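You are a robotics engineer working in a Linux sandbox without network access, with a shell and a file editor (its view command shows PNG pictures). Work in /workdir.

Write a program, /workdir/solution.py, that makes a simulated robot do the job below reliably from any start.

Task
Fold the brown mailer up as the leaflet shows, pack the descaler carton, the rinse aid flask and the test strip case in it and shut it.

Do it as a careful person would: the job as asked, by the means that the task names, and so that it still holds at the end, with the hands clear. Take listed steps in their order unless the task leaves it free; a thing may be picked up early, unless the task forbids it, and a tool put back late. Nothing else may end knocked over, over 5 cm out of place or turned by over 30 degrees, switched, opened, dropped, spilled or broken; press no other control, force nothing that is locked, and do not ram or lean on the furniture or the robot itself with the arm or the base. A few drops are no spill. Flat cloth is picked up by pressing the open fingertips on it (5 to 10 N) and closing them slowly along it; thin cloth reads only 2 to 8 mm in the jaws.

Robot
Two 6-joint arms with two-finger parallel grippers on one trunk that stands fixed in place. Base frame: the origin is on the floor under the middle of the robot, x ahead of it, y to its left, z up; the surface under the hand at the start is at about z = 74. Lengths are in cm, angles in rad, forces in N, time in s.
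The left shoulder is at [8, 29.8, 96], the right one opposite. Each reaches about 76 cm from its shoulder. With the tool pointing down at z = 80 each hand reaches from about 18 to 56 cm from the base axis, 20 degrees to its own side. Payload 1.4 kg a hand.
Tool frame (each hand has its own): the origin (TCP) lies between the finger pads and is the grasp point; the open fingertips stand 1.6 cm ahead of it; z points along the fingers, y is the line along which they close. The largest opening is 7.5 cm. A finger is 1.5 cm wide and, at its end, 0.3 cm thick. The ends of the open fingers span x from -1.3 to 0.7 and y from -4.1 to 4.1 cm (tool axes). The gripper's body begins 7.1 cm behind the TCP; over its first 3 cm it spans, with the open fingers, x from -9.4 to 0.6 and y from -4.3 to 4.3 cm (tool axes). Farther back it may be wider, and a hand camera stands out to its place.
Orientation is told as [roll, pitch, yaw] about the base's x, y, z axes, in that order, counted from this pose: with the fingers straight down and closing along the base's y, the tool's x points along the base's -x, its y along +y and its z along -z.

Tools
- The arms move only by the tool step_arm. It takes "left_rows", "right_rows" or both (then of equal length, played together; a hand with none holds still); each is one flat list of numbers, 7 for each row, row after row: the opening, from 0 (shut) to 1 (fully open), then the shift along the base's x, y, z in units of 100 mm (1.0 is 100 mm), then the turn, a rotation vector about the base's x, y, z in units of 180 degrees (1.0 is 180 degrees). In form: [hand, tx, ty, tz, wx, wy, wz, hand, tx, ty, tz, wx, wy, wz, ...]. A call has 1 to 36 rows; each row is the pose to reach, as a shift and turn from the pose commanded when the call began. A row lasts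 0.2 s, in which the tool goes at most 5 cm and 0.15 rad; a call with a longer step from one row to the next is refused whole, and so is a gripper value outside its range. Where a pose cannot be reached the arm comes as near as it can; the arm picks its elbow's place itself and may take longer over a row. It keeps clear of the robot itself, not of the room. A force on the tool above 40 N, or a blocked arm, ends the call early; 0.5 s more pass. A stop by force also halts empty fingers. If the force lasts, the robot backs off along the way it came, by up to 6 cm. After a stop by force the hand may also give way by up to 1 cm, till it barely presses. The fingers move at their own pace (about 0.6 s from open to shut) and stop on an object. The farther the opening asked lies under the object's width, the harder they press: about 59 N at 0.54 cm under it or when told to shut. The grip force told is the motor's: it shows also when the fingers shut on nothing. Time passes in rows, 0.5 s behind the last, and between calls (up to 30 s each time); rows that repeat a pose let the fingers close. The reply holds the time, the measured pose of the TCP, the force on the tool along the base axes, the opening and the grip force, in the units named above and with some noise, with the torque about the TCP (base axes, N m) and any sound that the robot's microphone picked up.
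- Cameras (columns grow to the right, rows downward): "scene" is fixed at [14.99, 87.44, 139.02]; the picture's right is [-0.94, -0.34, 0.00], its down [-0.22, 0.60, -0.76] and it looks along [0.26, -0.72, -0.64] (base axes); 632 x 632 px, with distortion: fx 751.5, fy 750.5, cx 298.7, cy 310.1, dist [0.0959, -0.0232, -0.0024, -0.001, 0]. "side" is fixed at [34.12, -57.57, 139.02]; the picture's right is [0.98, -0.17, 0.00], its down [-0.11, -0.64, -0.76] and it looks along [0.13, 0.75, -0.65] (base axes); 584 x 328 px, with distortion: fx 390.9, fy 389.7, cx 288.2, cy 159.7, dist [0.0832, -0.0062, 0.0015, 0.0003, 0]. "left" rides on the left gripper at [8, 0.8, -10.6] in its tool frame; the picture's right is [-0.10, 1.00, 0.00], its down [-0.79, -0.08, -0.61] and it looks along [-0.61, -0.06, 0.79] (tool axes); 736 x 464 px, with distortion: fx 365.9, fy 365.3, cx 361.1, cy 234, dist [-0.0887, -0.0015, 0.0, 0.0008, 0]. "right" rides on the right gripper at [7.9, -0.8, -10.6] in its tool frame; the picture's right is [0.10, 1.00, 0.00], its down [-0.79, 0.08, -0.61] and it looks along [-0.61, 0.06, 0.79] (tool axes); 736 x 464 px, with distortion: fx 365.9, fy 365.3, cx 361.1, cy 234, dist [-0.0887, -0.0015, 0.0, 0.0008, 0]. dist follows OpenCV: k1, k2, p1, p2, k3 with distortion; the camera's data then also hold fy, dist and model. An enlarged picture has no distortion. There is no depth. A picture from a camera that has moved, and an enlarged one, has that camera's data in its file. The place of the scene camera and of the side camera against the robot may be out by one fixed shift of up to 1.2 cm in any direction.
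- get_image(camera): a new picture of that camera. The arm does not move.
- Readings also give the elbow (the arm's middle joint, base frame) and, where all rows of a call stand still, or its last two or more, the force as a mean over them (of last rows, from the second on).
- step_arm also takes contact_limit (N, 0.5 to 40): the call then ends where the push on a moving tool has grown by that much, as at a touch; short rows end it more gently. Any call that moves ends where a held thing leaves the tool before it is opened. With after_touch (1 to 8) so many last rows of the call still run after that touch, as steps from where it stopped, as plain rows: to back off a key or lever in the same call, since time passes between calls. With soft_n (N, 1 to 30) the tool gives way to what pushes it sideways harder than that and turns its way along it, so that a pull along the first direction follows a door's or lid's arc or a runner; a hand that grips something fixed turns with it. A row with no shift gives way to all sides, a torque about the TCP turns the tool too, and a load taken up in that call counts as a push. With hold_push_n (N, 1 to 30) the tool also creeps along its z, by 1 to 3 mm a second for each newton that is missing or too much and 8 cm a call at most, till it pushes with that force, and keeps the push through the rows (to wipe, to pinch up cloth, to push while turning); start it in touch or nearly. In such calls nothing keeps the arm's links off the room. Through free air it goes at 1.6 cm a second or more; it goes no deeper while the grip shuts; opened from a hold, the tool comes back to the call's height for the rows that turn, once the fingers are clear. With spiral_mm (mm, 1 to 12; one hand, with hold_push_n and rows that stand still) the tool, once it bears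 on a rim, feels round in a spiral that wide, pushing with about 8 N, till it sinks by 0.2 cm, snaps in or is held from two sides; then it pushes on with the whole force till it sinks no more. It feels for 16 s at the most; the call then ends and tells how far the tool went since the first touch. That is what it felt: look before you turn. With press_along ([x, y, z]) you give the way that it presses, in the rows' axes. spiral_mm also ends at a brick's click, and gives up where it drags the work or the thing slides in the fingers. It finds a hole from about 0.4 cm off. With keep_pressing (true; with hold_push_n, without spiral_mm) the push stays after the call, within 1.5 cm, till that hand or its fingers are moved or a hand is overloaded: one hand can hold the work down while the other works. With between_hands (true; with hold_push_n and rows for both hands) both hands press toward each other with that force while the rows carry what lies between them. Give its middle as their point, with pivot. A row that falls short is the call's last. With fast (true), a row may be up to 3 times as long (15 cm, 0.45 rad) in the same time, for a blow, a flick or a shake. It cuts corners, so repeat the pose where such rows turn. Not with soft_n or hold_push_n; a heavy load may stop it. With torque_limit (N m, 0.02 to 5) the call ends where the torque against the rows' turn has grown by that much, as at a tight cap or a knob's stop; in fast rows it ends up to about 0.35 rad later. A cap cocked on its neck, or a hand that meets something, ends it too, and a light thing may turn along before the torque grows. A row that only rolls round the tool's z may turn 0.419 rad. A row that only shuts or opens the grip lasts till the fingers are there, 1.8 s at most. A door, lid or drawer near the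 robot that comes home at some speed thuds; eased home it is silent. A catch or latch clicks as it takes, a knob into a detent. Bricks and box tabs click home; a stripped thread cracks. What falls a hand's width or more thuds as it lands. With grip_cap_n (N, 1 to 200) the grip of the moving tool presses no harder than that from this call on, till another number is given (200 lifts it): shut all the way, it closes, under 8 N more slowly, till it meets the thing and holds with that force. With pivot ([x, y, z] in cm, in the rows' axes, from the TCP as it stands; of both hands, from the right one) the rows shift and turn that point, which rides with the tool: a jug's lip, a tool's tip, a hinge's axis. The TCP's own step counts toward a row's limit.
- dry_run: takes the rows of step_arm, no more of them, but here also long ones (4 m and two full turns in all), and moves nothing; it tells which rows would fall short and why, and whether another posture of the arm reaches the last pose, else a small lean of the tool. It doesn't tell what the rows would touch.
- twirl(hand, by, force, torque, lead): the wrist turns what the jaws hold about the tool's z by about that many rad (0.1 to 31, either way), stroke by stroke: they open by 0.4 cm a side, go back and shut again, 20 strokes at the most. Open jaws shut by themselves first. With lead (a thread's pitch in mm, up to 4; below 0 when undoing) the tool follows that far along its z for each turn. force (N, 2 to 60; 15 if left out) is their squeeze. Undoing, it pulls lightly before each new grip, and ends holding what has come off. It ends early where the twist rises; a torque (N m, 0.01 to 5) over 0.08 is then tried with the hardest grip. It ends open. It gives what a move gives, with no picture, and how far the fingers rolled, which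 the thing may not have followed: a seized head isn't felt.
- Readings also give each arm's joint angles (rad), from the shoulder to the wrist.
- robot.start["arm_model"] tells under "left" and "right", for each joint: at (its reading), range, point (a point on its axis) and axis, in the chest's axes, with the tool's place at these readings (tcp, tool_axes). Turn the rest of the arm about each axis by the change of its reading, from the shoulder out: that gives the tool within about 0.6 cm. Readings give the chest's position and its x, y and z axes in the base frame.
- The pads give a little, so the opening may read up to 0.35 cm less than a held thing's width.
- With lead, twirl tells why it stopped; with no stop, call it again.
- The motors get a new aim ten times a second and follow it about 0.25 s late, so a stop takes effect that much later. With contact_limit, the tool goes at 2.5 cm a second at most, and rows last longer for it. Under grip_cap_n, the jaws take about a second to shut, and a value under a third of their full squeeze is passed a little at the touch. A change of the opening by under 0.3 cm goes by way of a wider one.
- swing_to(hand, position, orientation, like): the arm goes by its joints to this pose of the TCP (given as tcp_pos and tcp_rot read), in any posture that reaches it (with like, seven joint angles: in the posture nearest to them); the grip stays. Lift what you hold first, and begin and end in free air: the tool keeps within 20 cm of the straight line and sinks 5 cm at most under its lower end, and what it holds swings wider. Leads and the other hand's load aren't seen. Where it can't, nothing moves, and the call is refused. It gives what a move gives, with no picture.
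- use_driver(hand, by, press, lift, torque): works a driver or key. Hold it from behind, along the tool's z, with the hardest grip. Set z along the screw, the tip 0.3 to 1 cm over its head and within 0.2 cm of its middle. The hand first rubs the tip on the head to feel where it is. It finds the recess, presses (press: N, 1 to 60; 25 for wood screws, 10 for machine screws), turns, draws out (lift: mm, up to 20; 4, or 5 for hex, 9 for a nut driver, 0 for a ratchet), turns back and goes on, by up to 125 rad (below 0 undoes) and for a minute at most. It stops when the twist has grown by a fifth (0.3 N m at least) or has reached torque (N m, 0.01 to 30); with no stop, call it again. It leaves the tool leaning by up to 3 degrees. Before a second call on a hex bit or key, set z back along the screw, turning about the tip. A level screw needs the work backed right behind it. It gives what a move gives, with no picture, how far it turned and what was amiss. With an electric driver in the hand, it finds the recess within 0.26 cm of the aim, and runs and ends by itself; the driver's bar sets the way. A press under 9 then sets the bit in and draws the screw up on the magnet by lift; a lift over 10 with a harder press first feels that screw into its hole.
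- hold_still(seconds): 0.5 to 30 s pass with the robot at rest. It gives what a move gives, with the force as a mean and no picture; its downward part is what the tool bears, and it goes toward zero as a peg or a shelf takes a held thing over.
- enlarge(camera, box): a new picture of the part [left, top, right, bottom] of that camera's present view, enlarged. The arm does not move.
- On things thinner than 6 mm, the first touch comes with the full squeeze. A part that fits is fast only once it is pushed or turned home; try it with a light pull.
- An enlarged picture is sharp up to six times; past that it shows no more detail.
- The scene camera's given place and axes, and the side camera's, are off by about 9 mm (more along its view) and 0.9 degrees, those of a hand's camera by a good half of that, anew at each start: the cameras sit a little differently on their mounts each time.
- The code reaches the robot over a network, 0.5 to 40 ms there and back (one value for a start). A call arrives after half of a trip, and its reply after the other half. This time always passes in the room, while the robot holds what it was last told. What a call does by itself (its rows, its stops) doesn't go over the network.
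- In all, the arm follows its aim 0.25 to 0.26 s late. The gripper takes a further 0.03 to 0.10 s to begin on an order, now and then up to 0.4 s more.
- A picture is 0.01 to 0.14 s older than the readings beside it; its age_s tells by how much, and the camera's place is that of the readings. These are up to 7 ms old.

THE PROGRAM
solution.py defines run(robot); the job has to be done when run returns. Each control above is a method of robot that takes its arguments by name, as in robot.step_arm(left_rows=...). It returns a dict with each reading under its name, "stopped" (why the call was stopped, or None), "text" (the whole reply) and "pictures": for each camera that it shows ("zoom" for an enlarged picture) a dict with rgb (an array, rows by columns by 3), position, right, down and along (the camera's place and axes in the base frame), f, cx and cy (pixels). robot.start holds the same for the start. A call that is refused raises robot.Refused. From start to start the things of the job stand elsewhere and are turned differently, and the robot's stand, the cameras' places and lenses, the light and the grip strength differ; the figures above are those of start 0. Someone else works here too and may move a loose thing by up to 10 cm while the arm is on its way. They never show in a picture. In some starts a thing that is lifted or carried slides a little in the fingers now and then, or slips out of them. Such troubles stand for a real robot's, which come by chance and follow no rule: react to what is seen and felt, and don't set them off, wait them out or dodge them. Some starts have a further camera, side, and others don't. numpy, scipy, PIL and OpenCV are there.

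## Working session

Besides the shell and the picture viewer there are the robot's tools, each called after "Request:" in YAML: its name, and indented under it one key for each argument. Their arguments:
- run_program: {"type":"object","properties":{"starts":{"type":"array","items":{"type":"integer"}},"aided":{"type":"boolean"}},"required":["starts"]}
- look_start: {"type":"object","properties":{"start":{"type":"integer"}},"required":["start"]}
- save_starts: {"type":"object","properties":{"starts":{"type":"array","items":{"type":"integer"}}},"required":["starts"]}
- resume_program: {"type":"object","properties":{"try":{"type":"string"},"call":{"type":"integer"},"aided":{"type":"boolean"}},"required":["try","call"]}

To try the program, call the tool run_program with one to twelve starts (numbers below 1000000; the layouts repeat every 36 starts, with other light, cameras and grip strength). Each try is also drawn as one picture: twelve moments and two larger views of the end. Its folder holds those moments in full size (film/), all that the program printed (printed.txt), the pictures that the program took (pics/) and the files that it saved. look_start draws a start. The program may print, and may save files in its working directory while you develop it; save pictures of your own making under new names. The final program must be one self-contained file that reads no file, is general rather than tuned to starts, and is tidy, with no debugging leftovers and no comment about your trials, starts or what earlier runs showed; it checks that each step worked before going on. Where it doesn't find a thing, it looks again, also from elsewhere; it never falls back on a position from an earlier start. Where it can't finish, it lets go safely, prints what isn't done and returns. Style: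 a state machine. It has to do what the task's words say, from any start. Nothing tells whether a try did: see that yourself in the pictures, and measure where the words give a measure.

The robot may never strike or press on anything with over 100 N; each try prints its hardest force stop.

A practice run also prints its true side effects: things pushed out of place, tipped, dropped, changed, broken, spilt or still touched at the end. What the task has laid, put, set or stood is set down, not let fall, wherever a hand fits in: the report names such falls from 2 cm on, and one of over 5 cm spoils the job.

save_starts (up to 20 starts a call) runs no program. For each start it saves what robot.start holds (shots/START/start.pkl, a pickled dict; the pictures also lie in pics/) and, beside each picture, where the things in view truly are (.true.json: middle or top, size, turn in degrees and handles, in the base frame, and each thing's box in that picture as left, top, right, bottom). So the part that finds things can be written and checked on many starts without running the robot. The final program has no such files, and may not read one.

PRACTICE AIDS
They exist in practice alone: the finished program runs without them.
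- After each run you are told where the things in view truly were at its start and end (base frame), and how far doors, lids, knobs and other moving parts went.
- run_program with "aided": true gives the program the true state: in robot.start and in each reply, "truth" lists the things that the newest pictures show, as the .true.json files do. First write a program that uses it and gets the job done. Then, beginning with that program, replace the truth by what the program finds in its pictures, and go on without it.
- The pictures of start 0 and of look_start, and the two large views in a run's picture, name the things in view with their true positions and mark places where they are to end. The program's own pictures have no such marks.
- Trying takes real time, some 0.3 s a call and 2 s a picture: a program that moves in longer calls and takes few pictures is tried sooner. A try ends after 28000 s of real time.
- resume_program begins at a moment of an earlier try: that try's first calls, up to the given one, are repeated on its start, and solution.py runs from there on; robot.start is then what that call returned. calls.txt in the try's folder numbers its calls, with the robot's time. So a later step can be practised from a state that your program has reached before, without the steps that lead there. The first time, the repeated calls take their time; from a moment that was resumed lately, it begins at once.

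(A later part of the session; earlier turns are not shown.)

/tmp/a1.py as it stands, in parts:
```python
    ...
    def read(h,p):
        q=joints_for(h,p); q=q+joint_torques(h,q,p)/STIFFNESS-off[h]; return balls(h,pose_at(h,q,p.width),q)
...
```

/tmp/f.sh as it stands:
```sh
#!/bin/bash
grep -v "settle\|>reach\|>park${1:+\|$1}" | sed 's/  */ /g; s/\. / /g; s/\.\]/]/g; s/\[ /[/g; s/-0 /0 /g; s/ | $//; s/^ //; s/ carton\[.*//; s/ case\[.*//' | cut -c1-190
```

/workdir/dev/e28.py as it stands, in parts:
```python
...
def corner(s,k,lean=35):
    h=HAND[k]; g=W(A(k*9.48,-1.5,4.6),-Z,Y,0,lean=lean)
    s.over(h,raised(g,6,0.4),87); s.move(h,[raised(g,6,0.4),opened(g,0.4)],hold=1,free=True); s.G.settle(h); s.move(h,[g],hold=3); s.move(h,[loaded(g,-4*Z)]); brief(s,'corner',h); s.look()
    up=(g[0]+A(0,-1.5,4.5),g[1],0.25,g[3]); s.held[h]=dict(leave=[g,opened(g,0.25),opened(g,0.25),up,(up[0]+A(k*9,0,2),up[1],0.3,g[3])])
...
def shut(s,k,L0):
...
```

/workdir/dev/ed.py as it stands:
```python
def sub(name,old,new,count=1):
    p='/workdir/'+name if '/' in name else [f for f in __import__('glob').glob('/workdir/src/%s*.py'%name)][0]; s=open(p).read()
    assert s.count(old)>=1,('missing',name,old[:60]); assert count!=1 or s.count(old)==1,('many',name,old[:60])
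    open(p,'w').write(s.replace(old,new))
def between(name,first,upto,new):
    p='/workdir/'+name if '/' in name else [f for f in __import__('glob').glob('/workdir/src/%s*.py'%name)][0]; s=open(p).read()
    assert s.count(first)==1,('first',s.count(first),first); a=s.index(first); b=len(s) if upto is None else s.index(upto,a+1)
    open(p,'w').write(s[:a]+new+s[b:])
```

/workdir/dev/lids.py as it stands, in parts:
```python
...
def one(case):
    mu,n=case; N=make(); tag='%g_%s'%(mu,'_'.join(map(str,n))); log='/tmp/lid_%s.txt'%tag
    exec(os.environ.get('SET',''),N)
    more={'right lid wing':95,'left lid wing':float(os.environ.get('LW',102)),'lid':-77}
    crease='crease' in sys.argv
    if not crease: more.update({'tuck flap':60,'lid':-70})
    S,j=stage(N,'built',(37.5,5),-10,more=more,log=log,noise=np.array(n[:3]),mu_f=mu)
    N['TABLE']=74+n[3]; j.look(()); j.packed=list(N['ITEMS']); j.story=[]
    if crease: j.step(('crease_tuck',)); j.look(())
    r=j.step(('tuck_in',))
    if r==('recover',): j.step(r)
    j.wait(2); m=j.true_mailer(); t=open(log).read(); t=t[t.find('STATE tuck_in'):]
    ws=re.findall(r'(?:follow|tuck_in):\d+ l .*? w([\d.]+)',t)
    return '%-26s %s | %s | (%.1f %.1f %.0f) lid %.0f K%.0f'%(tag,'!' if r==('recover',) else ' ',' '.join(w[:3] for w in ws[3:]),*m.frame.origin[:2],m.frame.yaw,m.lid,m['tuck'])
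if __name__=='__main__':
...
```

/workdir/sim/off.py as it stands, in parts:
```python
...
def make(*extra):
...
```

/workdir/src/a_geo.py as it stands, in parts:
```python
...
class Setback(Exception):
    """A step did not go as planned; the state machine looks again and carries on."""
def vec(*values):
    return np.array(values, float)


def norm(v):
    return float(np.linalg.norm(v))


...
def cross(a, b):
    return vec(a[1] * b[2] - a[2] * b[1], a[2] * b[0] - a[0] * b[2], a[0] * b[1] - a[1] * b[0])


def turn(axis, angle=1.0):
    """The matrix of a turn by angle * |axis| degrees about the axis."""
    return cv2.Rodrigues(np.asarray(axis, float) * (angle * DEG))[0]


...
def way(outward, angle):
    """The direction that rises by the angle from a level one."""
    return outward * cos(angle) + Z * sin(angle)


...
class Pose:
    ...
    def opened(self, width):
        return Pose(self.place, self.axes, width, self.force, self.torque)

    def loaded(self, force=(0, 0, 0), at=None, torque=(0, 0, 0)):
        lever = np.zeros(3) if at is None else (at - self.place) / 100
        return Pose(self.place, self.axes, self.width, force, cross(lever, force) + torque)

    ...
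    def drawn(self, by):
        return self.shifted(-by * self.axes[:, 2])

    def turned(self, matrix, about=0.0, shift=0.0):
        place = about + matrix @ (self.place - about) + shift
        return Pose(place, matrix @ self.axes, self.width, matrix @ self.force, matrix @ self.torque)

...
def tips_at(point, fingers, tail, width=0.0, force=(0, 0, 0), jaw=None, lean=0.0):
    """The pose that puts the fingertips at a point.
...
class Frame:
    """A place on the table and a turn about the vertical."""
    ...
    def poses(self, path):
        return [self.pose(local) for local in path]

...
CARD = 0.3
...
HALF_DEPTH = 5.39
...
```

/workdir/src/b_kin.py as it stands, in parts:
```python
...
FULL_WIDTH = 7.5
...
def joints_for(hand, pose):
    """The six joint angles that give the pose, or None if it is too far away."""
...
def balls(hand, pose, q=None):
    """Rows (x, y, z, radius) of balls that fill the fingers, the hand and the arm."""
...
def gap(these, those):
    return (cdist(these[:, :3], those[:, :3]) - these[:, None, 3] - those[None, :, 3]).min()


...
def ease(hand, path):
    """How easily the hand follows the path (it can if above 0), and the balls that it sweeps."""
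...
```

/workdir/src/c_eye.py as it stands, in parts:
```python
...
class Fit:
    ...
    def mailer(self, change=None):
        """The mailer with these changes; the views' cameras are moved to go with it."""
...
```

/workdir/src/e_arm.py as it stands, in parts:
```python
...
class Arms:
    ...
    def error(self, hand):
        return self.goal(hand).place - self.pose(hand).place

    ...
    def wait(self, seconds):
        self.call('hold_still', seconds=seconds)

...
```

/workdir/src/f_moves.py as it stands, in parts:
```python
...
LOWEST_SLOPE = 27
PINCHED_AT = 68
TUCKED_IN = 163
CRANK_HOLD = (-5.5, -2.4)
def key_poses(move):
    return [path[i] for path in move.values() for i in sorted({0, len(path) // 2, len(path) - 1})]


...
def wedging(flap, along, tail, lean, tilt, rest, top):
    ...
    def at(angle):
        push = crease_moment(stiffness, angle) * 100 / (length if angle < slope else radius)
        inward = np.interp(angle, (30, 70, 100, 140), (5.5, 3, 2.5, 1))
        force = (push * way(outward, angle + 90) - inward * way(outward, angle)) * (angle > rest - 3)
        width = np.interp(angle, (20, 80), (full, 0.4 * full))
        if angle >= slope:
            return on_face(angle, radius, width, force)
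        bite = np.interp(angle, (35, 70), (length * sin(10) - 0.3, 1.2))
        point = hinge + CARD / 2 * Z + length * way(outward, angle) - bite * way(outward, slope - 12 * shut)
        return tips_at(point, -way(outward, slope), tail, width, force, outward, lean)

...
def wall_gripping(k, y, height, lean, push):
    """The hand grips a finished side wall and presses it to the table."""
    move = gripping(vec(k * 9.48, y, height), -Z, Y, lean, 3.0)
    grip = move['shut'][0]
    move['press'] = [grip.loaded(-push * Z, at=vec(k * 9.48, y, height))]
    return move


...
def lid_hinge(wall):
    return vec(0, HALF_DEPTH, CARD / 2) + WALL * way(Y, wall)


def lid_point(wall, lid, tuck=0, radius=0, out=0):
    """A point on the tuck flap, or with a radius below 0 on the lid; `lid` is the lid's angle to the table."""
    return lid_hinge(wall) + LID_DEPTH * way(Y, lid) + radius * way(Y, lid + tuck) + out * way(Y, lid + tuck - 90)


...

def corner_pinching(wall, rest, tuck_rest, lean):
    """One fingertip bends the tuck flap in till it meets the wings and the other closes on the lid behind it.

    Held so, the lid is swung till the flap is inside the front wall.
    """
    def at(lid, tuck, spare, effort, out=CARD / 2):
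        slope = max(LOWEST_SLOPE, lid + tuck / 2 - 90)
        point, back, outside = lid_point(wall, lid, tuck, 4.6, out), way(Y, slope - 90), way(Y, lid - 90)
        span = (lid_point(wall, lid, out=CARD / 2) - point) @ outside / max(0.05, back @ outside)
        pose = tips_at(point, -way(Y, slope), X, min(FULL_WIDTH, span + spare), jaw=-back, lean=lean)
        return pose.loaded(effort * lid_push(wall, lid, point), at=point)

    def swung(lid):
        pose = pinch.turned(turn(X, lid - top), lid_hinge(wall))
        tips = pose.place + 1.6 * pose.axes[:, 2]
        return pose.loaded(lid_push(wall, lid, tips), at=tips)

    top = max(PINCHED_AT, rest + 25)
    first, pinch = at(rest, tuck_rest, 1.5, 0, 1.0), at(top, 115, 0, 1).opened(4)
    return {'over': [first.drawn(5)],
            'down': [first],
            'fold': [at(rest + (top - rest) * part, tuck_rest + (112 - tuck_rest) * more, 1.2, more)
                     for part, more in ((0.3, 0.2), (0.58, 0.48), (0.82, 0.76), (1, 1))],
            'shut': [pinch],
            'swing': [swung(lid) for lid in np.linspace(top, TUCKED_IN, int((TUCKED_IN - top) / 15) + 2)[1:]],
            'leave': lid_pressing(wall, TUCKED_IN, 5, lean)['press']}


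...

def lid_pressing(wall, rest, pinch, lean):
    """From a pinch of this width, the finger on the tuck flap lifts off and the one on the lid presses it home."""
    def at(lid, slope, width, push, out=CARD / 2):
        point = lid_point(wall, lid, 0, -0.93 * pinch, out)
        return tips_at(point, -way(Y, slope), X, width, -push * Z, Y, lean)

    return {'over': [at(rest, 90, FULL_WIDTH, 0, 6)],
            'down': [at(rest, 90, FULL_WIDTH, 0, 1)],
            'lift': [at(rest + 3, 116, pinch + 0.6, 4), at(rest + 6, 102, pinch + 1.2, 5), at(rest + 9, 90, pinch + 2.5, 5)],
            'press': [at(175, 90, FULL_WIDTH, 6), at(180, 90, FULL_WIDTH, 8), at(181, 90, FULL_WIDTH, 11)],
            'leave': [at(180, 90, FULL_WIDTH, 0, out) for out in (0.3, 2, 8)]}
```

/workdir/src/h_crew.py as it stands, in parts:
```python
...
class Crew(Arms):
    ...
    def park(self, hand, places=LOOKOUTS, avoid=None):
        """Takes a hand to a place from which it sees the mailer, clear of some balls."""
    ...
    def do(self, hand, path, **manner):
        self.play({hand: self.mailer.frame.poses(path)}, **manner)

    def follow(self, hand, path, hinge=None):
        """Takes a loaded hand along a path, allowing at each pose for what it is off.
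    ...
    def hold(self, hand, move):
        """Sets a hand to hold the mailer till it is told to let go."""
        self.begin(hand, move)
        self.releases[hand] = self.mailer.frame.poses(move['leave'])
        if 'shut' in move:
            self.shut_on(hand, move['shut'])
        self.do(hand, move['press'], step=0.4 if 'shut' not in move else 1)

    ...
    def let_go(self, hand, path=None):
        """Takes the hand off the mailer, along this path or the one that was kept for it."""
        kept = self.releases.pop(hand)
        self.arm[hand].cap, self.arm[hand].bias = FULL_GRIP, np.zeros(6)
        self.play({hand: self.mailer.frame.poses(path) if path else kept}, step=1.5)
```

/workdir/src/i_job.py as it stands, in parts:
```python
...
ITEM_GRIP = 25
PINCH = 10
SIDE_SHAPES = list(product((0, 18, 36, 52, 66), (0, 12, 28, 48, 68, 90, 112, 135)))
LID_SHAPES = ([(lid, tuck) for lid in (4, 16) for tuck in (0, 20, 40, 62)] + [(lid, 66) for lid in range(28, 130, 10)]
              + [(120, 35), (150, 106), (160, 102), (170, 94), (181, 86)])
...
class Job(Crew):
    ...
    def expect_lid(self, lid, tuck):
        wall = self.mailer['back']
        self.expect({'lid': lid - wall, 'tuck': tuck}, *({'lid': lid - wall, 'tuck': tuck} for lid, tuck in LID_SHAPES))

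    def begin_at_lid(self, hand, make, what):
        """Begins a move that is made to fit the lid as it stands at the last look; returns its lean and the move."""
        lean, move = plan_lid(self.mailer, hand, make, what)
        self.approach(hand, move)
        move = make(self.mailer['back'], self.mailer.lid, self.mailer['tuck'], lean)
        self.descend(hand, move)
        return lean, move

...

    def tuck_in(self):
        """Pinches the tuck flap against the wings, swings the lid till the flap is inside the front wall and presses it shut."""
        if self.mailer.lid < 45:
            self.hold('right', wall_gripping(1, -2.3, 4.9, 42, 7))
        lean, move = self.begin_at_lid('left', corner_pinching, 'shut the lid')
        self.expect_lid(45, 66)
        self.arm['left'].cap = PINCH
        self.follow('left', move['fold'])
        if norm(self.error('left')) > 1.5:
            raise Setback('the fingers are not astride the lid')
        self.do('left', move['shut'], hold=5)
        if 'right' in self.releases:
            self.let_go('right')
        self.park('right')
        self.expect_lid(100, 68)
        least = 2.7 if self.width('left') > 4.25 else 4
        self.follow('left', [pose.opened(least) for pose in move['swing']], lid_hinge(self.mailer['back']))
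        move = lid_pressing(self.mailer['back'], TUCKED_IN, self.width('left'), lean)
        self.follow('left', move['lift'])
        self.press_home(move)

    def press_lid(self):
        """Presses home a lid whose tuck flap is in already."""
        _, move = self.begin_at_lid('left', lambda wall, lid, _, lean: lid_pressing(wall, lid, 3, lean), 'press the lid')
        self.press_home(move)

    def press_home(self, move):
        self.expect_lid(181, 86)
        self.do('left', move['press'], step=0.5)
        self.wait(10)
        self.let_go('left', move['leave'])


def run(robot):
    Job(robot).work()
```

```bash
cd /workdir; sed -n '/def grip\|def step_arm/,/def swing_to/p' sim/robot.py | head -90; sed -n '/^def tips_at/,/^def /p' src/*.py
```

```text
    def step_arm(s,left_rows=None,right_rows=None,grip_cap_n=None,**kw):
        rows={h:np.reshape(r,(-1,7)) for h,r in (('left',left_rows),('right',right_rows)) if r is not None}; c0=dict(s.cmd); s.calls+=1; stopped=None; text=''
        for h,r in rows.items():
            if len(r)>36: raise Refused('rows')
            d=np.diff(np.vstack([np.zeros(7),r]),axis=0)
            if np.linalg.norm(d[:,1:4],axis=1).max()>0.5: raise Refused('step too long')
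            Rs=[np.eye(3)]+[rot(x[4:]*np.pi) for x in r]
            if max(np.linalg.norm(rvec(b@a.T)) for a,b in zip(Rs,Rs[1:]))>0.151: raise Refused('turn too long')
            if grip_cap_n: s.m.actuator_forcerange[s.ca[h]+6]=(-2*min(59,grip_cap_n),118)
        for i in range(len(next(iter(rows.values())))):
            q1={}
            for h,r in rows.items():
                s.cmd[h]=(c0[h][0]+10*r[i,1:4],rot(r[i,4:]*np.pi)@c0[h][1]); s.g[h]=r[i,0]; q=ik(h,*s.cmd[h])
                if q is None or (q<LO-1e-3).any() or (q>HI+1e-3).any(): text='\nrow out of reach'
                else: q1[h]=q
            s.advance(0.2,q1)
            f=max(np.linalg.norm(s.wrench(h)[:3]) for h in rows); s.maxf=max(s.maxf,f)
            if f>40: stopped='force'; text='\nforce stop'
            if text:
                for h in HANDS if stopped else rows: s.qt[h]=s.q(h); s.cmd[h]=fk(h,s.qt[h])
                break
        s.advance(0.5)
        return s.reply(stopped,text)
    def hold_still(s,seconds):
        for i in range(int(np.ceil(seconds/0.5))): s.advance(0.5)
        return s.reply(None)
    def get_image(s,camera): return dict(truth=s.truth(),pictures={camera:None})
    def snap(s,tag=''): s.frames.append((s.d.geom_xpos.copy(),s.d.geom_xmat.copy(),'%s t%.1f'%(tag,s.d.time),s.d.body('base').xpos.copy(),s.d.body('base').xmat.copy()))
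    def save(s): return pickle.dumps({k:v for k,v in s.__dict__.items() if k not in('frames','faces')})
    def load(s,b): s.__dict__.update(pickle.loads(b)); s.frames=[]
    def hulls(s):
        m=s.m; s.faces=[]
        for i in range(m.ngeom):
            t=m.geom_type[i]; z=m.geom_size[i]
            if t==7: a=m.mesh_vertadr[m.geom_dataid[i]]; v=m.mesh_vert[a:a+m.mesh_vertnum[m.geom_dataid[i]]].astype(float)
            elif t==6: v=np.array([[a,b,c] for a in(-1,1) for b in(-1,1) for c in(-1,1)])*z
            else: v=np.array([[z[0]*np.cos(a),z[0]*np.sin(a),c*z[1]] for a in np.arange(10)*np.pi/5 for c in(-1,1)])
            H=ConvexHull(v); F=[]
            for e in np.unique(H.equations.round(4),axis=0):
                p=v[abs(v@e[:3]+e[3])<1.5e-4]
                if len(p)<3: continue
                c=p.mean(0); u=p[0]-c; w=np.cross(e[:3],u); F.append((p[np.argsort(np.arctan2((p-c)@w,(p-c)@u))],e[:3]))
            s.faces.append(F)
    def draw(s,fr,az,el,span=44,W=400,H=300,at=(0,0,8),yaw=None):
        """orthographic; az=0 looks from the box's front"""
        if not hasattr(s,'faces'): s.hulls()
        X,M,tag,bp,bm=fr; y=np.arctan2(bm[3],bm[0]) if yaw is None else yaw*D; B=rot([0,0,y]); c=np.array([bp[0],bp[1],.74])+B@np.array(at)/100
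        R=rot([0,0,y+az*D])@rot([-el*D,0,0]); E=np.c_[R[:,0],-R[:,2],R[:,1]]; k=W/span*100
        im=np.full((H,W,3),235,np.uint8); Z=np.full((H,W),9.,np.float32); U,Vv=np.meshgrid(np.arange(W,dtype=np.float32),np.arange(H,dtype=np.float32))
        for i,F in enumerate(s.faces):
            G=M[i].reshape(3,3)
            if s.m.geom(i).name.endswith(('upper','fore','table')): continue
            for p,n in F:
                n=E.T@G@n
                if n[2]>-0.02: continue
                q=(p@G.T+X[i]-c)@E; uv=q[:,:2]*k+(W/2,H/2); a=np.maximum(np.floor(uv.min(0)).astype(int),0); b=np.minimum(np.ceil(uv.max(0)).astype(int)+1,(W,H))
                if (b<=a).any(): continue
                mk=np.zeros((b[1]-a[1],b[0]-a[0]),np.uint8); P=((uv-a)*16).round().astype(np.int32); cv2.fillConvexPoly(mk,P,1,8,4); cv2.polylines(mk,[P],True,2,1,8,4)
                sl=np.s_[a[1]:b[1],a[0]:b[0]]; z=np.clip(q[0,2]-(n[0]*(U[sl]-uv[0,0])+n[1]*(Vv[sl]-uv[0,1]))/k/n[2],q[:,2].min(),q[:,2].max())
                ok=(mk>0)&(z<Z[sl]+2e-4); Z[sl][ok]=z[ok]; col=s.m.geom_rgba[i,2::-1]*255*(0.75+0.45*(n@[-.35,-.6,-.7]))
                im[sl][ok]=np.clip(col,0,255); im[sl][ok&(mk==2)]=np.clip(col*0.55,0,255)
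        cv2.putText(im,tag,(3,13),0,0.45,(0,0,200),1); return im
    def film(s,out,views=((25,30),),cols=4,n=None,**kw):
        fr=s.frames
        if n and len(fr)>n: fr=[fr[int(round(i))] for i in np.linspace(0,len(fr)-1,n)]
        ims=[s.draw(f,*v,**kw) for f in fr for v in views]; ims+=[ims[0]*0]*(-len(ims)%cols)
        cv2.imwrite(out,np.vstack([np.hstack(ims[i:i+cols]) for i in range(0,len(ims),cols)]))
def tips_at(point, fingers, tail, width=0.0, force=(0, 0, 0), jaw=None, lean=0.0):
    """The pose that puts the fingertips at a point.

    With `jaw`, the tip of the finger on that side goes there.  `lean` lifts the
    gripper's long side, so that the tips rest on their other corner.
    """
    axes = aim(fingers, tail) @ turn(Y, -lean)
    side = 0.0 if jaw is None else np.sign(axes[:, 1] @ jaw) * width / 2
    tip = vec(0.6 * min(1.0, max(-1.0, lean / 8)), side, 1.6)
    return Pose(point - axes @ tip, axes, width).loaded(force, at=point)


class Frame:
    """A place on the table and a turn about the vertical."""

    def __init__(self, x, y, yaw):
        self.origin = vec(x, y, TABLE)
        self.yaw = wrap(yaw)
        self.axes = turn(Z, yaw)

    def points(self, local):
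        return self.origin + np.asarray(local, float) @ self.axes.T

    def local(self, points):
        return (points - self.origin) @ self.axes

    def pose(self, local):
        return local.turned(self.axes, shift=self.origin)

    def poses(self, path):
        return [self.pose(local) for local in path]

    def local_pose(self, pose):
        return pose.turned(self.axes.T, self.origin, -self.origin)

    def toward(self, other, part):
        x, y, _ = self.origin + (other.origin - self.origin) * part
        return Frame(x, y, self.yaw + wrap(other.yaw - self.yaw) * part)

    def near(self, other, distance, angle):
        return norm(other.origin - self.origin) < distance and abs(wrap(other.yaw - self.yaw)) < angle


# -------------------------------------------------------------------- mailer

HANDS = ('left', 'right')
OTHER = {'left': 'right', 'right': 'left'}
SIGN = {'left': -1, 'right': 1}
CARD = 0.3
WALL = 6.91
HALF_DEPTH = 5.39
LID_DEPTH = 10.46


def flipped(outline, sx=1, sy=1):
```

```bash
cd /workdir; cp -r src /tmp/src_ctx17; sim/run - <<'E'
from ed import *
between('f','def corner_pinching','def lid_pressing','''def backing(wall):
    """Two fingertips stand against the back wall, so that the box cannot slide that way."""
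    def at(out):
        return tips_at(vec(0, HALF_DEPTH + out, 0) + 5 * way(Y, wall), -way(Y, 42), Z, FULL_WIDTH)

    return {'over': [at(1.5).drawn(5)], 'down': [at(1.5)], 'press': [at(0)], 'leave': [at(1.5), at(1.5).drawn(6)]}


def corner_pinching(wall, rest, tuck_rest, lean):
    """One fingertip bends the tuck flap in till it meets the wings and the other closes on the lid behind it.

    Held so, the lid is swung till the flap is inside the front wall.
    """
    def at(lid, tuck, spare, effort, out=CARD / 2):
        slope = max(82 if backed else LOWEST_SLOPE, lid + tuck / 2 - 90)
        point, back, outside = lid_point(wall, lid, tuck, 4.6, out), way(Y, slope - 90), way(Y, lid - 90)
        span = (lid_point(wall, lid, out=CARD / 2) - point) @ outside / max(0.05, back @ outside)
        pose = tips_at(point, -way(Y, slope), X, min(FULL_WIDTH, span + spare), jaw=-back, lean=lean)
        return pose.loaded(effort * push(lid, point), at=point)

    def push(lid, point):
        """A force at a point that bends the lid's crease and keeps the fingers on the corner."""
        lever = (point - lid_hinge(wall)) * (0, 1, 1)
        moment = np.interp(lid - rest, (0, 40, 140), (4, 11, 16))
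        inward = BACKED if backed else np.interp(lid, (70, 110, 140, TUCKED_IN), INWARD)
        return (moment * cross(X, lever) / norm(lever) - inward * lever) / norm(lever)

    def swung(lid):
        pose = pinch.turned(turn(X, lid - top), lid_hinge(wall))
        tips = pose.place + 1.6 * pose.axes[:, 2]
        return pose.loaded(push(lid, tips), at=tips)

    backed, top = rest > LID_UP, np.clip(rest + 25, 68, 134)
    first, pinch = at(rest, tuck_rest, 1.5, 0, 1.0), at(top, 115, 0, 1).opened(4.3)
    return {'over': [first.drawn(5)],
            'down': [first],
            'fold': [at(rest + (top - rest) * part, tuck_rest + (112 - tuck_rest) * more, spare, more)
                     for part, more, spare in ((0.3, 0.2, 1.2), (0.58, 0.48, 1.2), (0.82, 0.76, 0.9), (1, 1, SPARE))],
            'shut': [pinch],
            'swing': [swung(lid) for lid in np.linspace(top, TUCKED_IN, int((TUCKED_IN - top) / 15) + 2)[1:]],
            'leave': lid_pressing(wall, TUCKED_IN, 5, lean)['press']}


''')
sub('f','PINCHED_AT = 68\n','LID_UP = 80\nBACKED = 5\nINWARD = (4, 3.5, 1.8, 0.5)\nSPARE = 0.5\n')
between('i','    def tuck_in(self):','def run(robot)','''    def tuck_in(self):
        """Pinches the tuck flap against the wings, swings the lid till the flap is inside the front wall and presses it shut."""
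        hand = 'right' if self.mailer.lid > LID_UP else 'left'
        if hand == 'right':
            self.hold('left', backing(self.mailer['back']))
        elif self.mailer.lid < 45:
            self.hold('right', wall_gripping(1, -2.3, 4.9, 42, 7))
        lean, move = self.begin_at_lid(hand, corner_pinching, 'shut the lid')
        self.expect_lid(100, 68)
        self.arm[hand].cap = PINCH
        self.follow(hand, move['fold'])
        if norm(self.error(hand)) > 1.5:
            raise Setback('the fingers are not astride the lid')
        self.do(hand, move['shut'], hold=5)
        if hand == 'left':
            if 'right' in self.releases:
                self.let_go('right')
            self.park('right')
        self.follow(hand, self.pinching(hand, move['swing']), lid_hinge(self.mailer['back']))
        move = lid_pressing(self.mailer['back'], TUCKED_IN, max(3, self.width(hand)), lean)
        self.follow(hand, move['lift'])
        self.press_home(hand, move)
        if 'left' in self.releases:
            self.let_go('left')

    def pinching(self, hand, path):
        """The poses of a path, for as long as the pinch holds; the jaws follow it up only if the wings have stopped them."""
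        width = 2.6 if self.width(hand) > path[0].width + STALL else path[0].width
        for pose in path:
            if self.width(hand) < 3.2:
                raise Setback('the pinch has slipped')
            yield pose.opened(width)

    def press_lid(self):
        """Presses home a lid whose tuck flap is in already."""
        _, move = self.begin_at_lid('left', lambda wall, lid, _, lean: lid_pressing(wall, lid, 3, lean), 'press the lid')
        self.press_home('left', move)

    def press_home(self, hand, move):
        self.expect_lid(181, 86)
        self.do(hand, move['press'], step=0.5)
        self.wait(10)
        self.let_go(hand, move['leave'])


''')
sub('i','PINCH = 10\n','PINCH = 10\nSTALL = 0.15\n')
E
python3 - <<'E'
import re
s=open('/workdir/dev/lids.py').read()
s=s.replace("    if not crease: more.update({'tuck flap':60,'lid':-70})\n","    if not crease: more.update({'tuck flap':60,'lid':-70})\n    if 'LID' in os.environ: more.update({'tuck flap':64,'lid':float(os.environ['LID'])-90})\n")
s=s.replace("r'(?:follow|tuck_in):\\d+ l .*? w([\\d.]+)'","r'(?:follow|tuck_in):\\d+ [lr] .*? w([\\d.]+)'")
open('/workdir/dev/lids.py','w').write(s)
E
time LID=110 MU="(0.5,0.8)" sim/run dev/lids.py; /tmp/f.sh < /tmp/lid_0.8_0_0_0_0.txt | head -40
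```

```text
0.5_0_0_0_0                ! |  | (37.4 4.7 -10) lid 110 K64
0.5_0.3_0.4_2_0.3          ! |  | (37.5 4.9 -10) lid 110 K64
0.5_-0.3_-0.4_-2_0.3       ! |  | (37.3 4.1 -12) lid 110 K64
0.5_0.3_0.4_-2_-0.3        ! |  | (37.5 4.9 -11) lid 110 K64
0.5_0_-0.4_2_-0.3          ! |  | (37.4 4.4 -8) lid 110 K64
0.8_0_0_0_0                ! |  | (37.5 4.7 -10) lid 110 K64
0.8_0.3_0.4_2_0.3          ! |  | (37.5 4.9 -10) lid 110 K64
0.8_-0.3_-0.4_-2_0.3       ! |  | (37.3 4.2 -12) lid 111 K64
0.8_0.3_0.4_-2_-0.3        ! |  | (37.5 4.9 -10) lid 110 K64
0.8_0_-0.4_2_-0.3          ! |  | (37.4 4.4 -8) lid 110 K64
tuck_in: the right hand finds no way
tuck_in: no hand can shut the lid
tuck_in: the right hand finds no way
tuck_in: the right hand finds no way
tuck_in: no hand can shut the lid
tuck_in: the right hand finds no way
tuck_in: no hand can shut the lid
tuck_in: the right hand finds no way
tuck_in: no hand can shut the lid
tuck_in: the right hand finds no way
2 t 1 look one>stage:13 (37.5 5.0 -10) F85 B90 L20 K64 lfe90 lbe90 lw102 lo89 lt86 li93 rfe90 rbe90 rw95 ro89 rt86 ri93
3 t 4 park>play:93 l e[0 0 0] F[11 1 7] w7.50 | F85 B90 L20 K64 lfe90 lbe90 lw102 lo89 lt86 li93 rfe90 rbe90 rw95 ro89 rt86 ri93 mailer[37.5, 5.0, 74.1] y-10 t0
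4 t 7 park>play:93 r e[0 0 -0] F[10 1 6] w7.50
4 t 7 look worker>one:125 (37.5 5.0 -10) F85 B90 L20 K64 lfe90 lbe90 lw102 lo89 lt86 li93 rfe90 rbe90 rw95 ro89 rt86 ri93
4 t 7 STATE tuck_in
5 t 9 look begin>approach:441 (37.5 5.0 -10) F85 B90 L20 K64 lfe90 lbe90 lw102 lo89 lt86 li93 rfe90 rbe90 rw95 ro89 rt86 ri93
6 t 11 begin>descend:441 l e[0 0 -0] F[2 2 6] w7.50
7 t 12 tuck_in>hold:441 l e[0.1 -0.2 0.1] F[12 4 -3] w7.50 | mailer[37.5, 4.7, 74.1] y-10 t0
7 t 12 SETBACK
7 t 12 STATE recover
8 t 15 recover>back_off:55 l e[-0.1 -0.1 0 ] F[0 -2 -6] w7.50
9 t 17 wait 2
real	0m8.448s
user	0m14.898s
sys	0m0.249s
```

```bash
cd /workdir; cat > /tmp/t8.py <<'E'
from st import *
N=make(); globals().update({k:v for k,v in N.items() if not k.startswith('__')})
for fr in (Frame(37.5,5,-10),Frame(38,8,-12),Frame(36,2,-18),Frame(39,6,0)):
  stop=fr.pose(backing(88)['press'][0]); sb=balls('left',stop)
  print('frame',fr.origin,fr.yaw,'stop',ease('left',fr.poses(key_poses(backing(88))))[0])
  for rest in (90,120):
    for lean in (0,8,16,22,28,35):
        mv=corner_pinching(88,rest,64,lean)
        print(rest,lean,' '.join('%s %.2f/%.0f'%(k,ease('right',fr.poses(v))[0],min(gap(balls('right',p),sb) if joints_for('right',p) is not None else -9 for p in fr.poses(v))) for k,v in mv.items()))
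E
sim/run /tmp/t8.py; sed -n '/^def ease/,/^def /p;/^def joint_room/,/^def /p;/^LOWER/,+2p' src/b_kin.py
```

```text
frame [37.5  5.  74. ] -10 stop 1.0
90 0 over -37.12/-9 down -37.12/-9 fold -37.12/-9 shut -37.12/-9 swing 0.76/1 leave 1.00/2
90 8 over -37.12/-9 down -37.12/-9 fold -37.12/-9 shut -37.12/-9 swing 1.00/1 leave 1.00/2
90 16 over -37.12/-9 down -37.12/-9 fold -37.12/-9 shut 0.15/-1 swing 1.00/1 leave 1.00/2
90 22 over -37.12/-9 down -37.12/-9 fold -37.12/-9 shut 0.53/-1 swing 1.00/1 leave 1.00/2
90 28 over -37.12/-9 down -37.12/-9 fold -37.12/-9 shut 0.81/-1 swing 1.00/1 leave 1.00/2
90 35 over -37.12/-9 down -37.12/-9 fold 0.20/-2 shut 1.00/-1 swing 1.00/1 leave 1.00/2
120 0 over -37.12/-9 down -37.12/-9 fold -37.12/-9 shut 1.00/2 swing 1.00/4 leave 1.00/2
120 8 over -37.12/-9 down -37.12/-9 fold -1.37/-1 shut 1.00/2 swing 1.00/4 leave 1.00/2
120 16 over -37.12/-9 down 0.02/1 fold 0.43/-1 shut 1.00/2 swing 1.00/5 leave 1.00/2
120 22 over -1.52/3 down 0.53/1 fold 0.74/-1 shut 1.00/3 swing 1.00/5 leave 1.00/2
120 28 over 0.13/3 down 0.82/1 fold 1.00/-1 shut 1.00/2 swing 1.00/4 leave 1.00/2
120 35 over 0.68/3 down 1.00/1 fold 1.00/-1 shut 1.00/2 swing 1.00/4 leave 1.00/2
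frame [38.  8. 74.] -12 stop 0.6539473883212265
90 0 over -37.12/-9 down -37.12/-9 fold -37.12/-9 shut -37.12/-9 swing 0.20/1 leave 0.79/2
90 8 over -37.12/-9 down -37.12/-9 fold -37.12/-9 shut -37.12/-9 swing 0.60/1 leave 1.00/2
90 16 over -37.12/-9 down -37.12/-9 fold -37.12/-9 shut -37.12/-9 swing 0.96/1 leave 1.00/2
90 22 over -37.12/-9 down -37.12/-9 fold -37.12/-9 shut -37.12/-9 swing 1.00/1 leave 1.00/2
90 28 over -37.12/-9 down -37.12/-9 fold -37.12/-9 shut -1.03/-1 swing 1.00/1 leave 1.00/2
90 35 over -37.12/-9 down -37.12/-9 fold -37.12/-9 shut 0.41/-1 swing 1.00/1 leave 1.00/2
120 0 over -37.12/-9 down -37.12/-9 fold -37.12/-9 shut 0.97/2 swing 1.00/4 leave 0.79/2
120 8 over -37.12/-9 down -37.12/-9 fold -37.12/-9 shut 1.00/2 swing 1.00/4 leave 1.00/2
120 16 over -37.12/-9 down -37.12/-9 fold -37.12/-9 shut 1.00/2 swing 1.00/5 leave 1.00/2
120 22 over -37.12/-9 down -37.12/-9 fold -1.10/-1 shut 1.00/3 swing 1.00/5 leave 1.00/2
120 28 over -37.12/-9 down 0.03/1 fold 0.33/-1 shut 1.00/2 swing 1.00/4 leave 1.00/2
120 35 over -1.30/2 down 0.46/1 fold 0.67/-1 shut 1.00/2 swing 1.00/4 leave 1.00/2
frame [36.  2. 74.] -18 stop 1.0
90 0 over -37.12/-9 down -37.12/-9 fold -37.12/-9 shut -1.10/-1 swing 1.00/1 leave 1.00/2
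90 8 over -37.12/-9 down -37.12/-9 fold -37.12/-9 shut 0.37/-1 swing 1.00/1 leave 1.00/2
90 16 over -37.12/-9 down -37.12/-9 fold -37.12/-9 shut 0.81/-1 swing 1.00/1 leave 1.00/2
90 22 over -37.12/-9 down -37.12/-9 fold -1.31/-2 shut 1.00/-1 swing 1.00/1 leave 1.00/2
90 28 over -37.12/-9 down -37.12/-9 fold 0.11/-1 shut 1.00/-1 swing 1.00/1 leave 1.00/2
90 35 over -37.12/-9 down -1.71/-2 fold 0.49/-2 shut 1.00/-1 swing 1.00/1 leave 0.81/2
120 0 over -37.12/-9 down -1.42/1 fold 0.02/-1 shut 1.00/2 swing 1.00/4 leave 1.00/2
120 8 over -37.12/-9 down 0.03/1 fold 0.43/-1 shut 1.00/2 swing 1.00/4 leave 1.00/2
120 16 over -1.53/3 down 0.47/1 fold 0.84/-1 shut 1.00/2 swing 1.00/5 leave 1.00/2
120 22 over -1.14/3 down 0.76/1 fold 1.00/-1 shut 1.00/3 swing 1.00/5 leave 1.00/2
120 28 over 0.16/3 down 1.00/1 fold 1.00/-1 shut 1.00/2 swing 1.00/4 leave 1.00/2
120 35 over 0.45/2 down 1.00/1 fold 1.00/-1 shut 1.00/2 swing 1.00/4 leave 0.81/2
frame [39.  6. 74.] 0 stop 1.0
90 0 over -37.12/-9 down -37.12/-9 fold -37.12/-9 shut -37.12/-9 swing 0.07/1 leave 0.65/2
90 8 over -37.12/-9 down -37.12/-9 fold -37.12/-9 shut -37.12/-9 swing 0.65/1 leave 1.00/2
90 16 over -37.12/-9 down -37.12/-9 fold -37.12/-9 shut -1.29/-1 swing 1.00/1 leave 1.00/2
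90 22 over -37.12/-9 down -37.12/-9 fold -37.12/-9 shut 0.39/-1 swing 1.00/1 leave 1.00/2
90 28 over -37.12/-9 down -37.12/-9 fold -1.55/-1 shut 0.80/-1 swing 1.00/1 leave 1.00/2
90 35 over -37.12/-9 down -37.12/-9 fold 0.40/-2 shut 1.00/-1 swing 1.00/1 leave 1.00/2
120 0 over -37.12/-9 down -37.12/-9 fold -37.12/-9 shut 0.78/2 swing 1.00/4 leave 0.65/2
120 8 over -37.12/-9 down -37.12/-9 fold -37.12/-9 shut 1.00/2 swing 1.00/4 leave 1.00/2
120 16 over -37.12/-9 down -1.39/1 fold 0.09/-1 shut 1.00/2 swing 1.00/5 leave 1.00/2
120 22 over -1.35/3 down 0.36/1 fold 0.60/-1 shut 1.00/3 swing 1.00/5 leave 1.00/2
120 28 over 0.47/3 down 0.78/1 fold 0.97/-1 shut 1.00/2 swing 1.00/4 leave 1.00/2
120 35 over 0.98/3 down 1.00/1 fold 1.00/-1 shut 1.00/2 swing 1.00/4 leave 1.00/2
LOWER = vec(-2.58, -1.53, 0.04, -1.535, 0.04, -2.058)
UPPER = vec(3.01, 2.05, 3.05, 1.535, 3.10, 2.058)
UPPER_ARM, FOREARM, WRIST = 26.4, np.hypot(24.5, 6.0), 7.4
def joint_room(q):
    """How far the joints are from their limits, and the arm from being stretched out."""
    if q is None:
        return -9.0
    return min((q - LOWER).min(), (UPPER - q).min(), (q[2] - ELBOW_SET - 0.3) / 2)


FINGER_BALLS = np.array([(-0.2, 0.2, 0.7, 0.9), (-1.2, 0.3, -1.7, 1.8), (-1.4, 0.9, -4.6, 2.2),
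                         (-5, 0.7, -5, 1.8), (-8, 0.3, -6, 1.5)])
BODY_BALLS = np.array([(x, y, -8, 2.0) for x in (-1, -7.8) for y in (-2.8, 0, 2.8)]
                      + [(-4.4, y, -8.8, 2.2) for y in (-3.4, 3.4)]
                      + [(-4.4, 0, z, 3.3) for z in (-11.5, -15.5, -19)]
                      + [(1, 0, -13, 1), (4.5, 0, -12.5, 1), (8.5, 0, -11.3, 1.9)])
FINGERS = 2 * len(FINGER_BALLS)
SHOULDERS = np.array([(7, y, 95, 6.5) for y in (-30, 30)])


def balls(hand, pose, q=None):
def ease(hand, path):
    """How easily the hand follows the path (it can if above 0), and the balls that it sweeps."""
    worst, swept = 1.0, []
    for pose in path:
        q = joints_for(hand, pose)
        worst = min(worst, (joint_room(q) - 0.03) / 0.25)
        if worst < 0:
            return worst - 1, None
        swept.append(balls(hand, pose, q))
        worst = min(worst, (min(platform_room(swept[-1]), table_room(swept[-1])) - 0.8) / 3)
        if norm(pose.force) > 5:
            give = joint_torques(hand, q, pose) / STIFFNESS
            ordered = np.clip(q + give, LOWER, UPPER)
            order = balls(hand, pose_at(hand, ordered, pose.width), ordered)
            worst = min(worst, (platform_room(order) - 0.5) / 2)
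            if norm(pose.force) > 13:
                worst = min(worst, (LARGEST_GIVE - np.abs(give).max()) / 0.04)
    return worst, np.vstack(swept)


def joint_path(hand, start, goal):
```

```bash
cd /workdir; sim/run - <<'E'
from ed import *
between('f','def backing','def corner_pinching','')
sub('f',"slope = max(82 if backed else LOWEST_SLOPE,","slope = max(LOWEST_SLOPE,")
sub('f',"inward = BACKED if backed else np.interp","inward = np.interp")
sub('f',"(0, 40, 140), (4, 11, 16))","(0, 25, 140), (3, 11, 16))")
sub('f',"backed, top = rest > LID_UP, np.clip(rest + 25, 68, 134)","top = np.clip(rest + 25, 68, 134)")
sub('f',"in ((0.3, 0.2, 1.2), (0.58, 0.48, 1.2), (0.82, 0.76, 0.9), (1, 1, SPARE))]","in (STAGES if rest < 45 else STAGES2)]")
sub('f',"LID_UP = 80\nBACKED = 5\n","STAGES = ((0.3, 0.2, 1.2), (0.58, 0.48, 1.2), (0.82, 0.76, 0.9), (1, 1, 0.5))\nSTAGES2 = ((0.7, 0.25, 0.5), (1, 0.5, 0.1), (1, 0.76, 0), (1, 1, 0))\n")
sub('f',"SPARE = 0.5\n","")
between('i','    def tuck_in(self):','    def pinching','''    def tuck_in(self):
        """Pinches the tuck flap against the wings, swings the lid till the flap is inside the front wall and presses it shut."""
        if self.mailer.lid < 45:
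            self.hold('right', wall_gripping(1, -2.3, 4.9, 42, 7))
        lean, move = self.begin_at_lid('left', corner_pinching, 'shut the lid')
        self.expect_lid(100, 68)
        self.arm['left'].cap = PINCH
        self.follow('left', move['fold'])
        if norm(self.error('left')) > 1.5:
            raise Setback('the fingers are not astride the lid')
        self.do('left', move['shut'], hold=5)
        if 'right' in self.releases:
            self.let_go('right')
        self.park('right')
        self.follow('left', self.pinching('left', move['swing']), lid_hinge(self.mailer['back']))
        move = lid_pressing(self.mailer['back'], TUCKED_IN, max(3, self.width('left')), lean)
        self.follow('left', move['lift'])
        self.press_home('left', move)

''')
E
sed -i 's/for w in ws\[3:\]/for w in ws[2:]/' dev/lids.py
time LID=110 MU="(0.5,0.8)" sim/run dev/lids.py; /tmp/f.sh < /tmp/lid_0.8_0_0_0_0.txt | tail -n +6 | head -22
```

```text
0.5_0_0_0_0                  | 6.1 5.4 4.3 4.3 4.3 4.9 5.5 6.8 | (37.2 4.6 -10) lid 178 K91
0.5_0.3_0.4_2_0.3            | 6.1 5.4 4.3 4.3 4.3 4.9 5.5 6.8 | (37.3 5.6 -9) lid 177 K92
0.5_-0.3_-0.4_-2_0.3         | 6.1 5.4 4.3 4.3 4.3 4.9 5.5 6.8 | (37.2 4.5 -10) lid 181 K90
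0.5_0.3_0.4_-2_-0.3          | 6.1 5.4 4.3 4.3 4.3 4.9 5.4 6.8 | (37.4 5.3 -9) lid 178 K92
0.5_0_-0.4_2_-0.3            | 6.1 5.4 4.3 4.3 4.2 4.9 5.4 6.8 | (37.3 4.6 -10) lid 180 K90
0.8_0_0_0_0                  | 6.1 5.4 4.3 4.3 4.3 4.9 5.5 6.8 | (36.4 2.8 -8) lid 178 K92
0.8_0.3_0.4_2_0.3            | 6.1 5.4 4.3 4.3 4.3 4.9 5.5 6.8 | (36.2 4.1 -8) lid 177 K93
0.8_-0.3_-0.4_-2_0.3         | 6.1 5.4 4.3 4.3 4.3 4.9 5.5 6.8 | (36.3 2.8 -8) lid 180 K90
0.8_0.3_0.4_-2_-0.3          | 6.1 5.4 4.3 4.3 4.3 4.9 5.5 6.8 | (36.2 1.7 -8) lid 175 K93
0.8_0_-0.4_2_-0.3            | 6.1 5.4 4.3 4.3 4.2 4.9 5.4 6.7 | (36.0 1.0 -8) lid 176 K92
5 t 10 look begin_at_lid>approach:441 (37.5 5.0 -10) F85 B90 L20 K64 lfe90 lbe90 lw102 lo89 lt86 li93 rfe90 rbe90 rw95 ro89 rt86 ri93
6 t 11 begin_at_lid>descend:441 l e[0 0 0] F[-1 2 6] w7.50
7 t 12 tuck_in>follow:444 l e[0 0 -0.3] F[-11 6 0] w7.50 | L33 K78
8 t 13 tuck_in>follow:444 l e[-0.1 0.2 -0.3] F[-11 8 1] w6.92 | L42 K86
9 t 14 tuck_in>follow:444 l e[-0.1 0.5 -0.2] F[-11 7 2] w6.11 | L45 K93
10 t 15 tuck_in>follow:444 l e[-0.2 0.6 -0.2] F[-11 7 2] w5.40 | L48 K98 mailer[37.6, 5.3, 74.1] y-10 t0
11 t 17 tuck_in:447 l e[-0.2 0.1 -0.4] F[-11 7 3] w4.32 | L46 K114
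12 t 18 tuck_in>follow:451 l e[-0.2 0.3 -0.3] F[-10 11 3] w4.33 | L61
13 t 19 tuck_in>follow:451 l e[-0.2 0.1 -0.5] F[-12 17 4] w4.30 | L74 K108
14 t 20 tuck_in>follow:453 l e[-0.1 -0.5 -0.1] F[11 -14 6] w4.90 | F83 K99 mailer[37.7, 5.7, 74.1] y-9 t0
15 t 21 tuck_in>follow:453 l e[0 -0.8 0.2] F[10 -10 6] w5.50 | L78 K97
16 t 22 tuck_in>follow:453 l e[0.2 -0.7 0.5] F[11 -8 5] w6.80 | L84 K94 mailer[37.5, 5.3, 74.1] y-9 t0
17 t 24 tuck_in>press_home:454 l e[0.5 0 0.3] F[1 -1 17] w7.50 | L92 K88 mailer[37.1, 4.5, 74.1] y-9 t0
18 t 34 wait 10 | mailer[36.4, 2.8, 74.1] y-8 t0
19 t 36 press_home>let_go:454 l e[0.2 0.5 0 ] F[-1 0 -6] w7.50 | L87 K92
20 t 38 wait 2
real	0m27.770s
user	0m53.348s
sys	0m0.190s
```

```bash
cd /workdir; MU="(0.5,0.8)" sim/run dev/lids.py | cut -c1-120; echo; SET='INWARD=(7,6,3,1)' MU="(0.5,0.8)" sim/run dev/lids.py| cut -c1-120; for l in 60 90 125; do echo LID $l; LID=$l MU="(0.65,)" sim/run dev/lids.py| cut -c1-120; done
```

```text
0.5_0_0_0_0                  | 6.4 5.9 4.3 4.3 4.3 4.3 4.3 4.3 4.3 4.3 4.9 5.5 6.8 | (37.3 4.7 -10) lid 171 K96
0.5_0.3_0.4_2_0.3            | 6.4 5.9 4.3 4.3 4.3 4.3 4.3 4.3 4.3 4.3 4.9 5.5 6.8 | (37.4 6.4 -6) lid 127 K51
0.5_-0.3_-0.4_-2_0.3         | 6.4 5.9 4.3 4.3 4.3 4.3 4.3 4.3 4.3 4.3 4.9 5.5 6.8 | (37.2 7.2 -12) lid 128 K52
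0.5_0.3_0.4_-2_-0.3          | 6.4 5.9 4.3 4.3 4.3 4.3 4.3 4.3 4.3 4.3 4.9 5.5 6.8 | (37.2 5.7 -11) lid 127 K56
0.5_0_-0.4_2_-0.3            | 6.4 5.9 4.3 4.3 4.3 4.3 4.3 4.3 4.3 4.2 4.8 5.4 6.8 | (37.7 4.4 -7) lid 173 K95
0.8_0_0_0_0                  | 6.4 5.9 4.7 4.6 4.5 4.5 4.4 4.4 4.4 4.3 4.9 5.5 6.8 | (36.6 3.3 -8) lid 168 K98
0.8_0.3_0.4_2_0.3            | 6.4 5.9 4.3 4.3 4.3 4.3 4.3 4.3 4.3 4.3 4.9 5.5 6.8 | (37.3 4.2 -5) lid 119 K66
0.8_-0.3_-0.4_-2_0.3         | 6.4 5.9 4.3 4.3 4.3 4.3 4.3 4.3 4.3 4.3 4.9 5.5 6.8 | (36.4 5.2 -10) lid 123 K65
0.8_0.3_0.4_-2_-0.3          | 6.4 5.9 4.7 4.6 4.5 4.4 4.4 4.4 4.3 4.1 4.7 5.3 6.6 | (35.6 3.0 -11) lid 167 K98
0.8_0_-0.4_2_-0.3            | 6.4 5.9 4.5 4.4 4.3 4.2 4.2 4.2 4.1 4.0 4.6 5.2 6.5 | (37.0 0.8 -6) lid 167 K98

0.5_0_0_0_0                  | 6.4 5.9 4.3 4.3 4.3 4.3 4.3 4.3 4.3 4.3 4.9 5.5 6.8 | (37.4 4.6 -10) lid 171 K97
0.5_0.3_0.4_2_0.3            | 6.4 5.9 4.3 4.3 4.3 4.3 4.3 4.3 4.3 4.3 4.9 5.5 6.8 | (37.2 5.7 -5) lid 124 K54
0.5_-0.3_-0.4_-2_0.3         | 6.4 5.9 4.3 4.3 4.3 4.3 4.3 4.3 4.3 4.3 4.9 5.5 6.8 | (37.0 6.1 -12) lid 126 K53
0.5_0.3_0.4_-2_-0.3          | 6.4 5.9 4.3 4.3 4.3 4.3 4.3 4.3 4.3 4.3 4.9 5.5 6.8 | (37.5 5.0 -12) lid 171 K96
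0.5_0_-0.4_2_-0.3            | 6.4 5.9 4.3 4.3 4.3 4.3 4.3 4.3 4.3 4.2 4.8 5.4 6.8 | (38.0 4.4 -5) lid 170 K97
0.8_0_0_0_0                  | 6.4 5.9 4.8 4.7 4.6 4.6 4.6 4.5 4.5 4.4 5.0 5.6 6.9 | (36.7 3.2 -8) lid 168 K98
0.8_0.3_0.4_2_0.3            | 6.4 5.9 4.3 4.3 4.3 4.3 4.3 4.3 4.3 4.3 4.9 5.5 6.8 | (37.4 3.9 -4) lid 118 K68
0.8_-0.3_-0.4_-2_0.3         | 6.4 5.9 4.3 4.3 4.3 4.3 4.3 4.3 4.3 4.3 4.9 5.5 6.8 | (36.6 5.2 -10) lid 123 K66
0.8_0.3_0.4_-2_-0.3          | 6.4 5.9 4.6 4.5 4.4 4.4 4.3 4.3 4.3 4.0 4.6 5.2 6.5 | (35.7 2.9 -11) lid 167 K98
0.8_0_-0.4_2_-0.3            | 6.4 5.9 4.5 4.4 4.3 4.3 4.2 4.2 4.1 4.0 4.6 5.2 6.5 | (37.2 0.6 -7) lid 164 K99
LID 60
0.65_0_0_0_0                 | 6.1 5.4 4.4 4.3 4.3 4.3 4.3 4.3 4.3 4.9 5.5 6.8 | (36.9 2.7 -8) lid 174 K94
0.65_0.3_0.4_2_0.3           | 6.1 5.4 4.3 4.3 4.3 4.3 4.3 4.3 4.3 4.9 5.5 6.8 | (37.1 3.2 -7) lid 174 K95
0.65_-0.3_-0.4_-2_0.3        | 6.1 5.4 4.3 4.3 4.3 4.3 4.3 4.3 4.3 4.9 5.5 6.8 | (36.9 4.5 -9) lid 131 K54
0.65_0.3_0.4_-2_-0.3         | 6.1 5.4 4.7 4.7 4.6 4.5 4.5 4.4 4.1 4.7 5.3 6.6 | (36.4 2.2 -9) lid 173 K95
0.65_0_-0.4_2_-0.3           | 6.1 5.4 4.4 4.4 4.3 4.3 4.3 4.3 4.2 4.8 5.4 6.8 | (37.1 1.2 -7) lid 173 K95
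LID 90
0.65_0_0_0_0                 | 6.1 5.4 4.7 4.7 4.6 4.5 4.4 5.0 5.6 6.9 | (36.1 1.8 -9) lid 174 K94
0.65_0.3_0.4_2_0.3           | 6.1 5.4 4.8 4.8 4.7 4.7 4.5 5.1 5.7 7.0 | (36.5 3.6 -9) lid 176 K93
0.65_-0.3_-0.4_-2_0.3        | 6.1 5.4 4.9 4.8 4.8 4.8 4.6 5.2 5.8 7.1 | (36.3 2.7 -10) lid 176 K93
0.65_0.3_0.4_-2_-0.3         | 6.1 5.4 5.2 5.2 5.1 5.0 4.8 5.4 6.0 7.3 | (36.3 2.6 -9) lid 175 K94
0.65_0_-0.4_2_-0.3           | 6.1 5.4 5.1 5.1 5.0 5.0 4.7 5.3 5.9 7.2 | (37.3 3.8 -11) lid 174 K94
LID 125
0.65_0_0_0_0                 | 6.1 5.4 4.3 4.3 4.3 4.9 5.5 6.8 | (37.9 7.4 -9) lid 144 K56
0.65_0.3_0.4_2_0.3           | 6.1 5.4 4.3 4.3 4.3 4.9 5.5 6.8 | (37.7 7.7 -9) lid 143 K56
0.65_-0.3_-0.4_-2_0.3        | 6.1 5.4 4.3 4.3 4.3 4.9 5.5 6.8 | (37.8 6.7 -10) lid 143 K54
0.65_0.3_0.4_-2_-0.3         | 6.1 5.4 4.3 4.3 4.3 4.9 5.5 6.8 | (38.0 7.8 -8) lid 144 K54
0.65_0_-0.4_2_-0.3           | 6.1 5.4 4.3 4.3 4.3 4.9 5.5 6.8 | (37.7 7.0 -10) lid 144 K54
```

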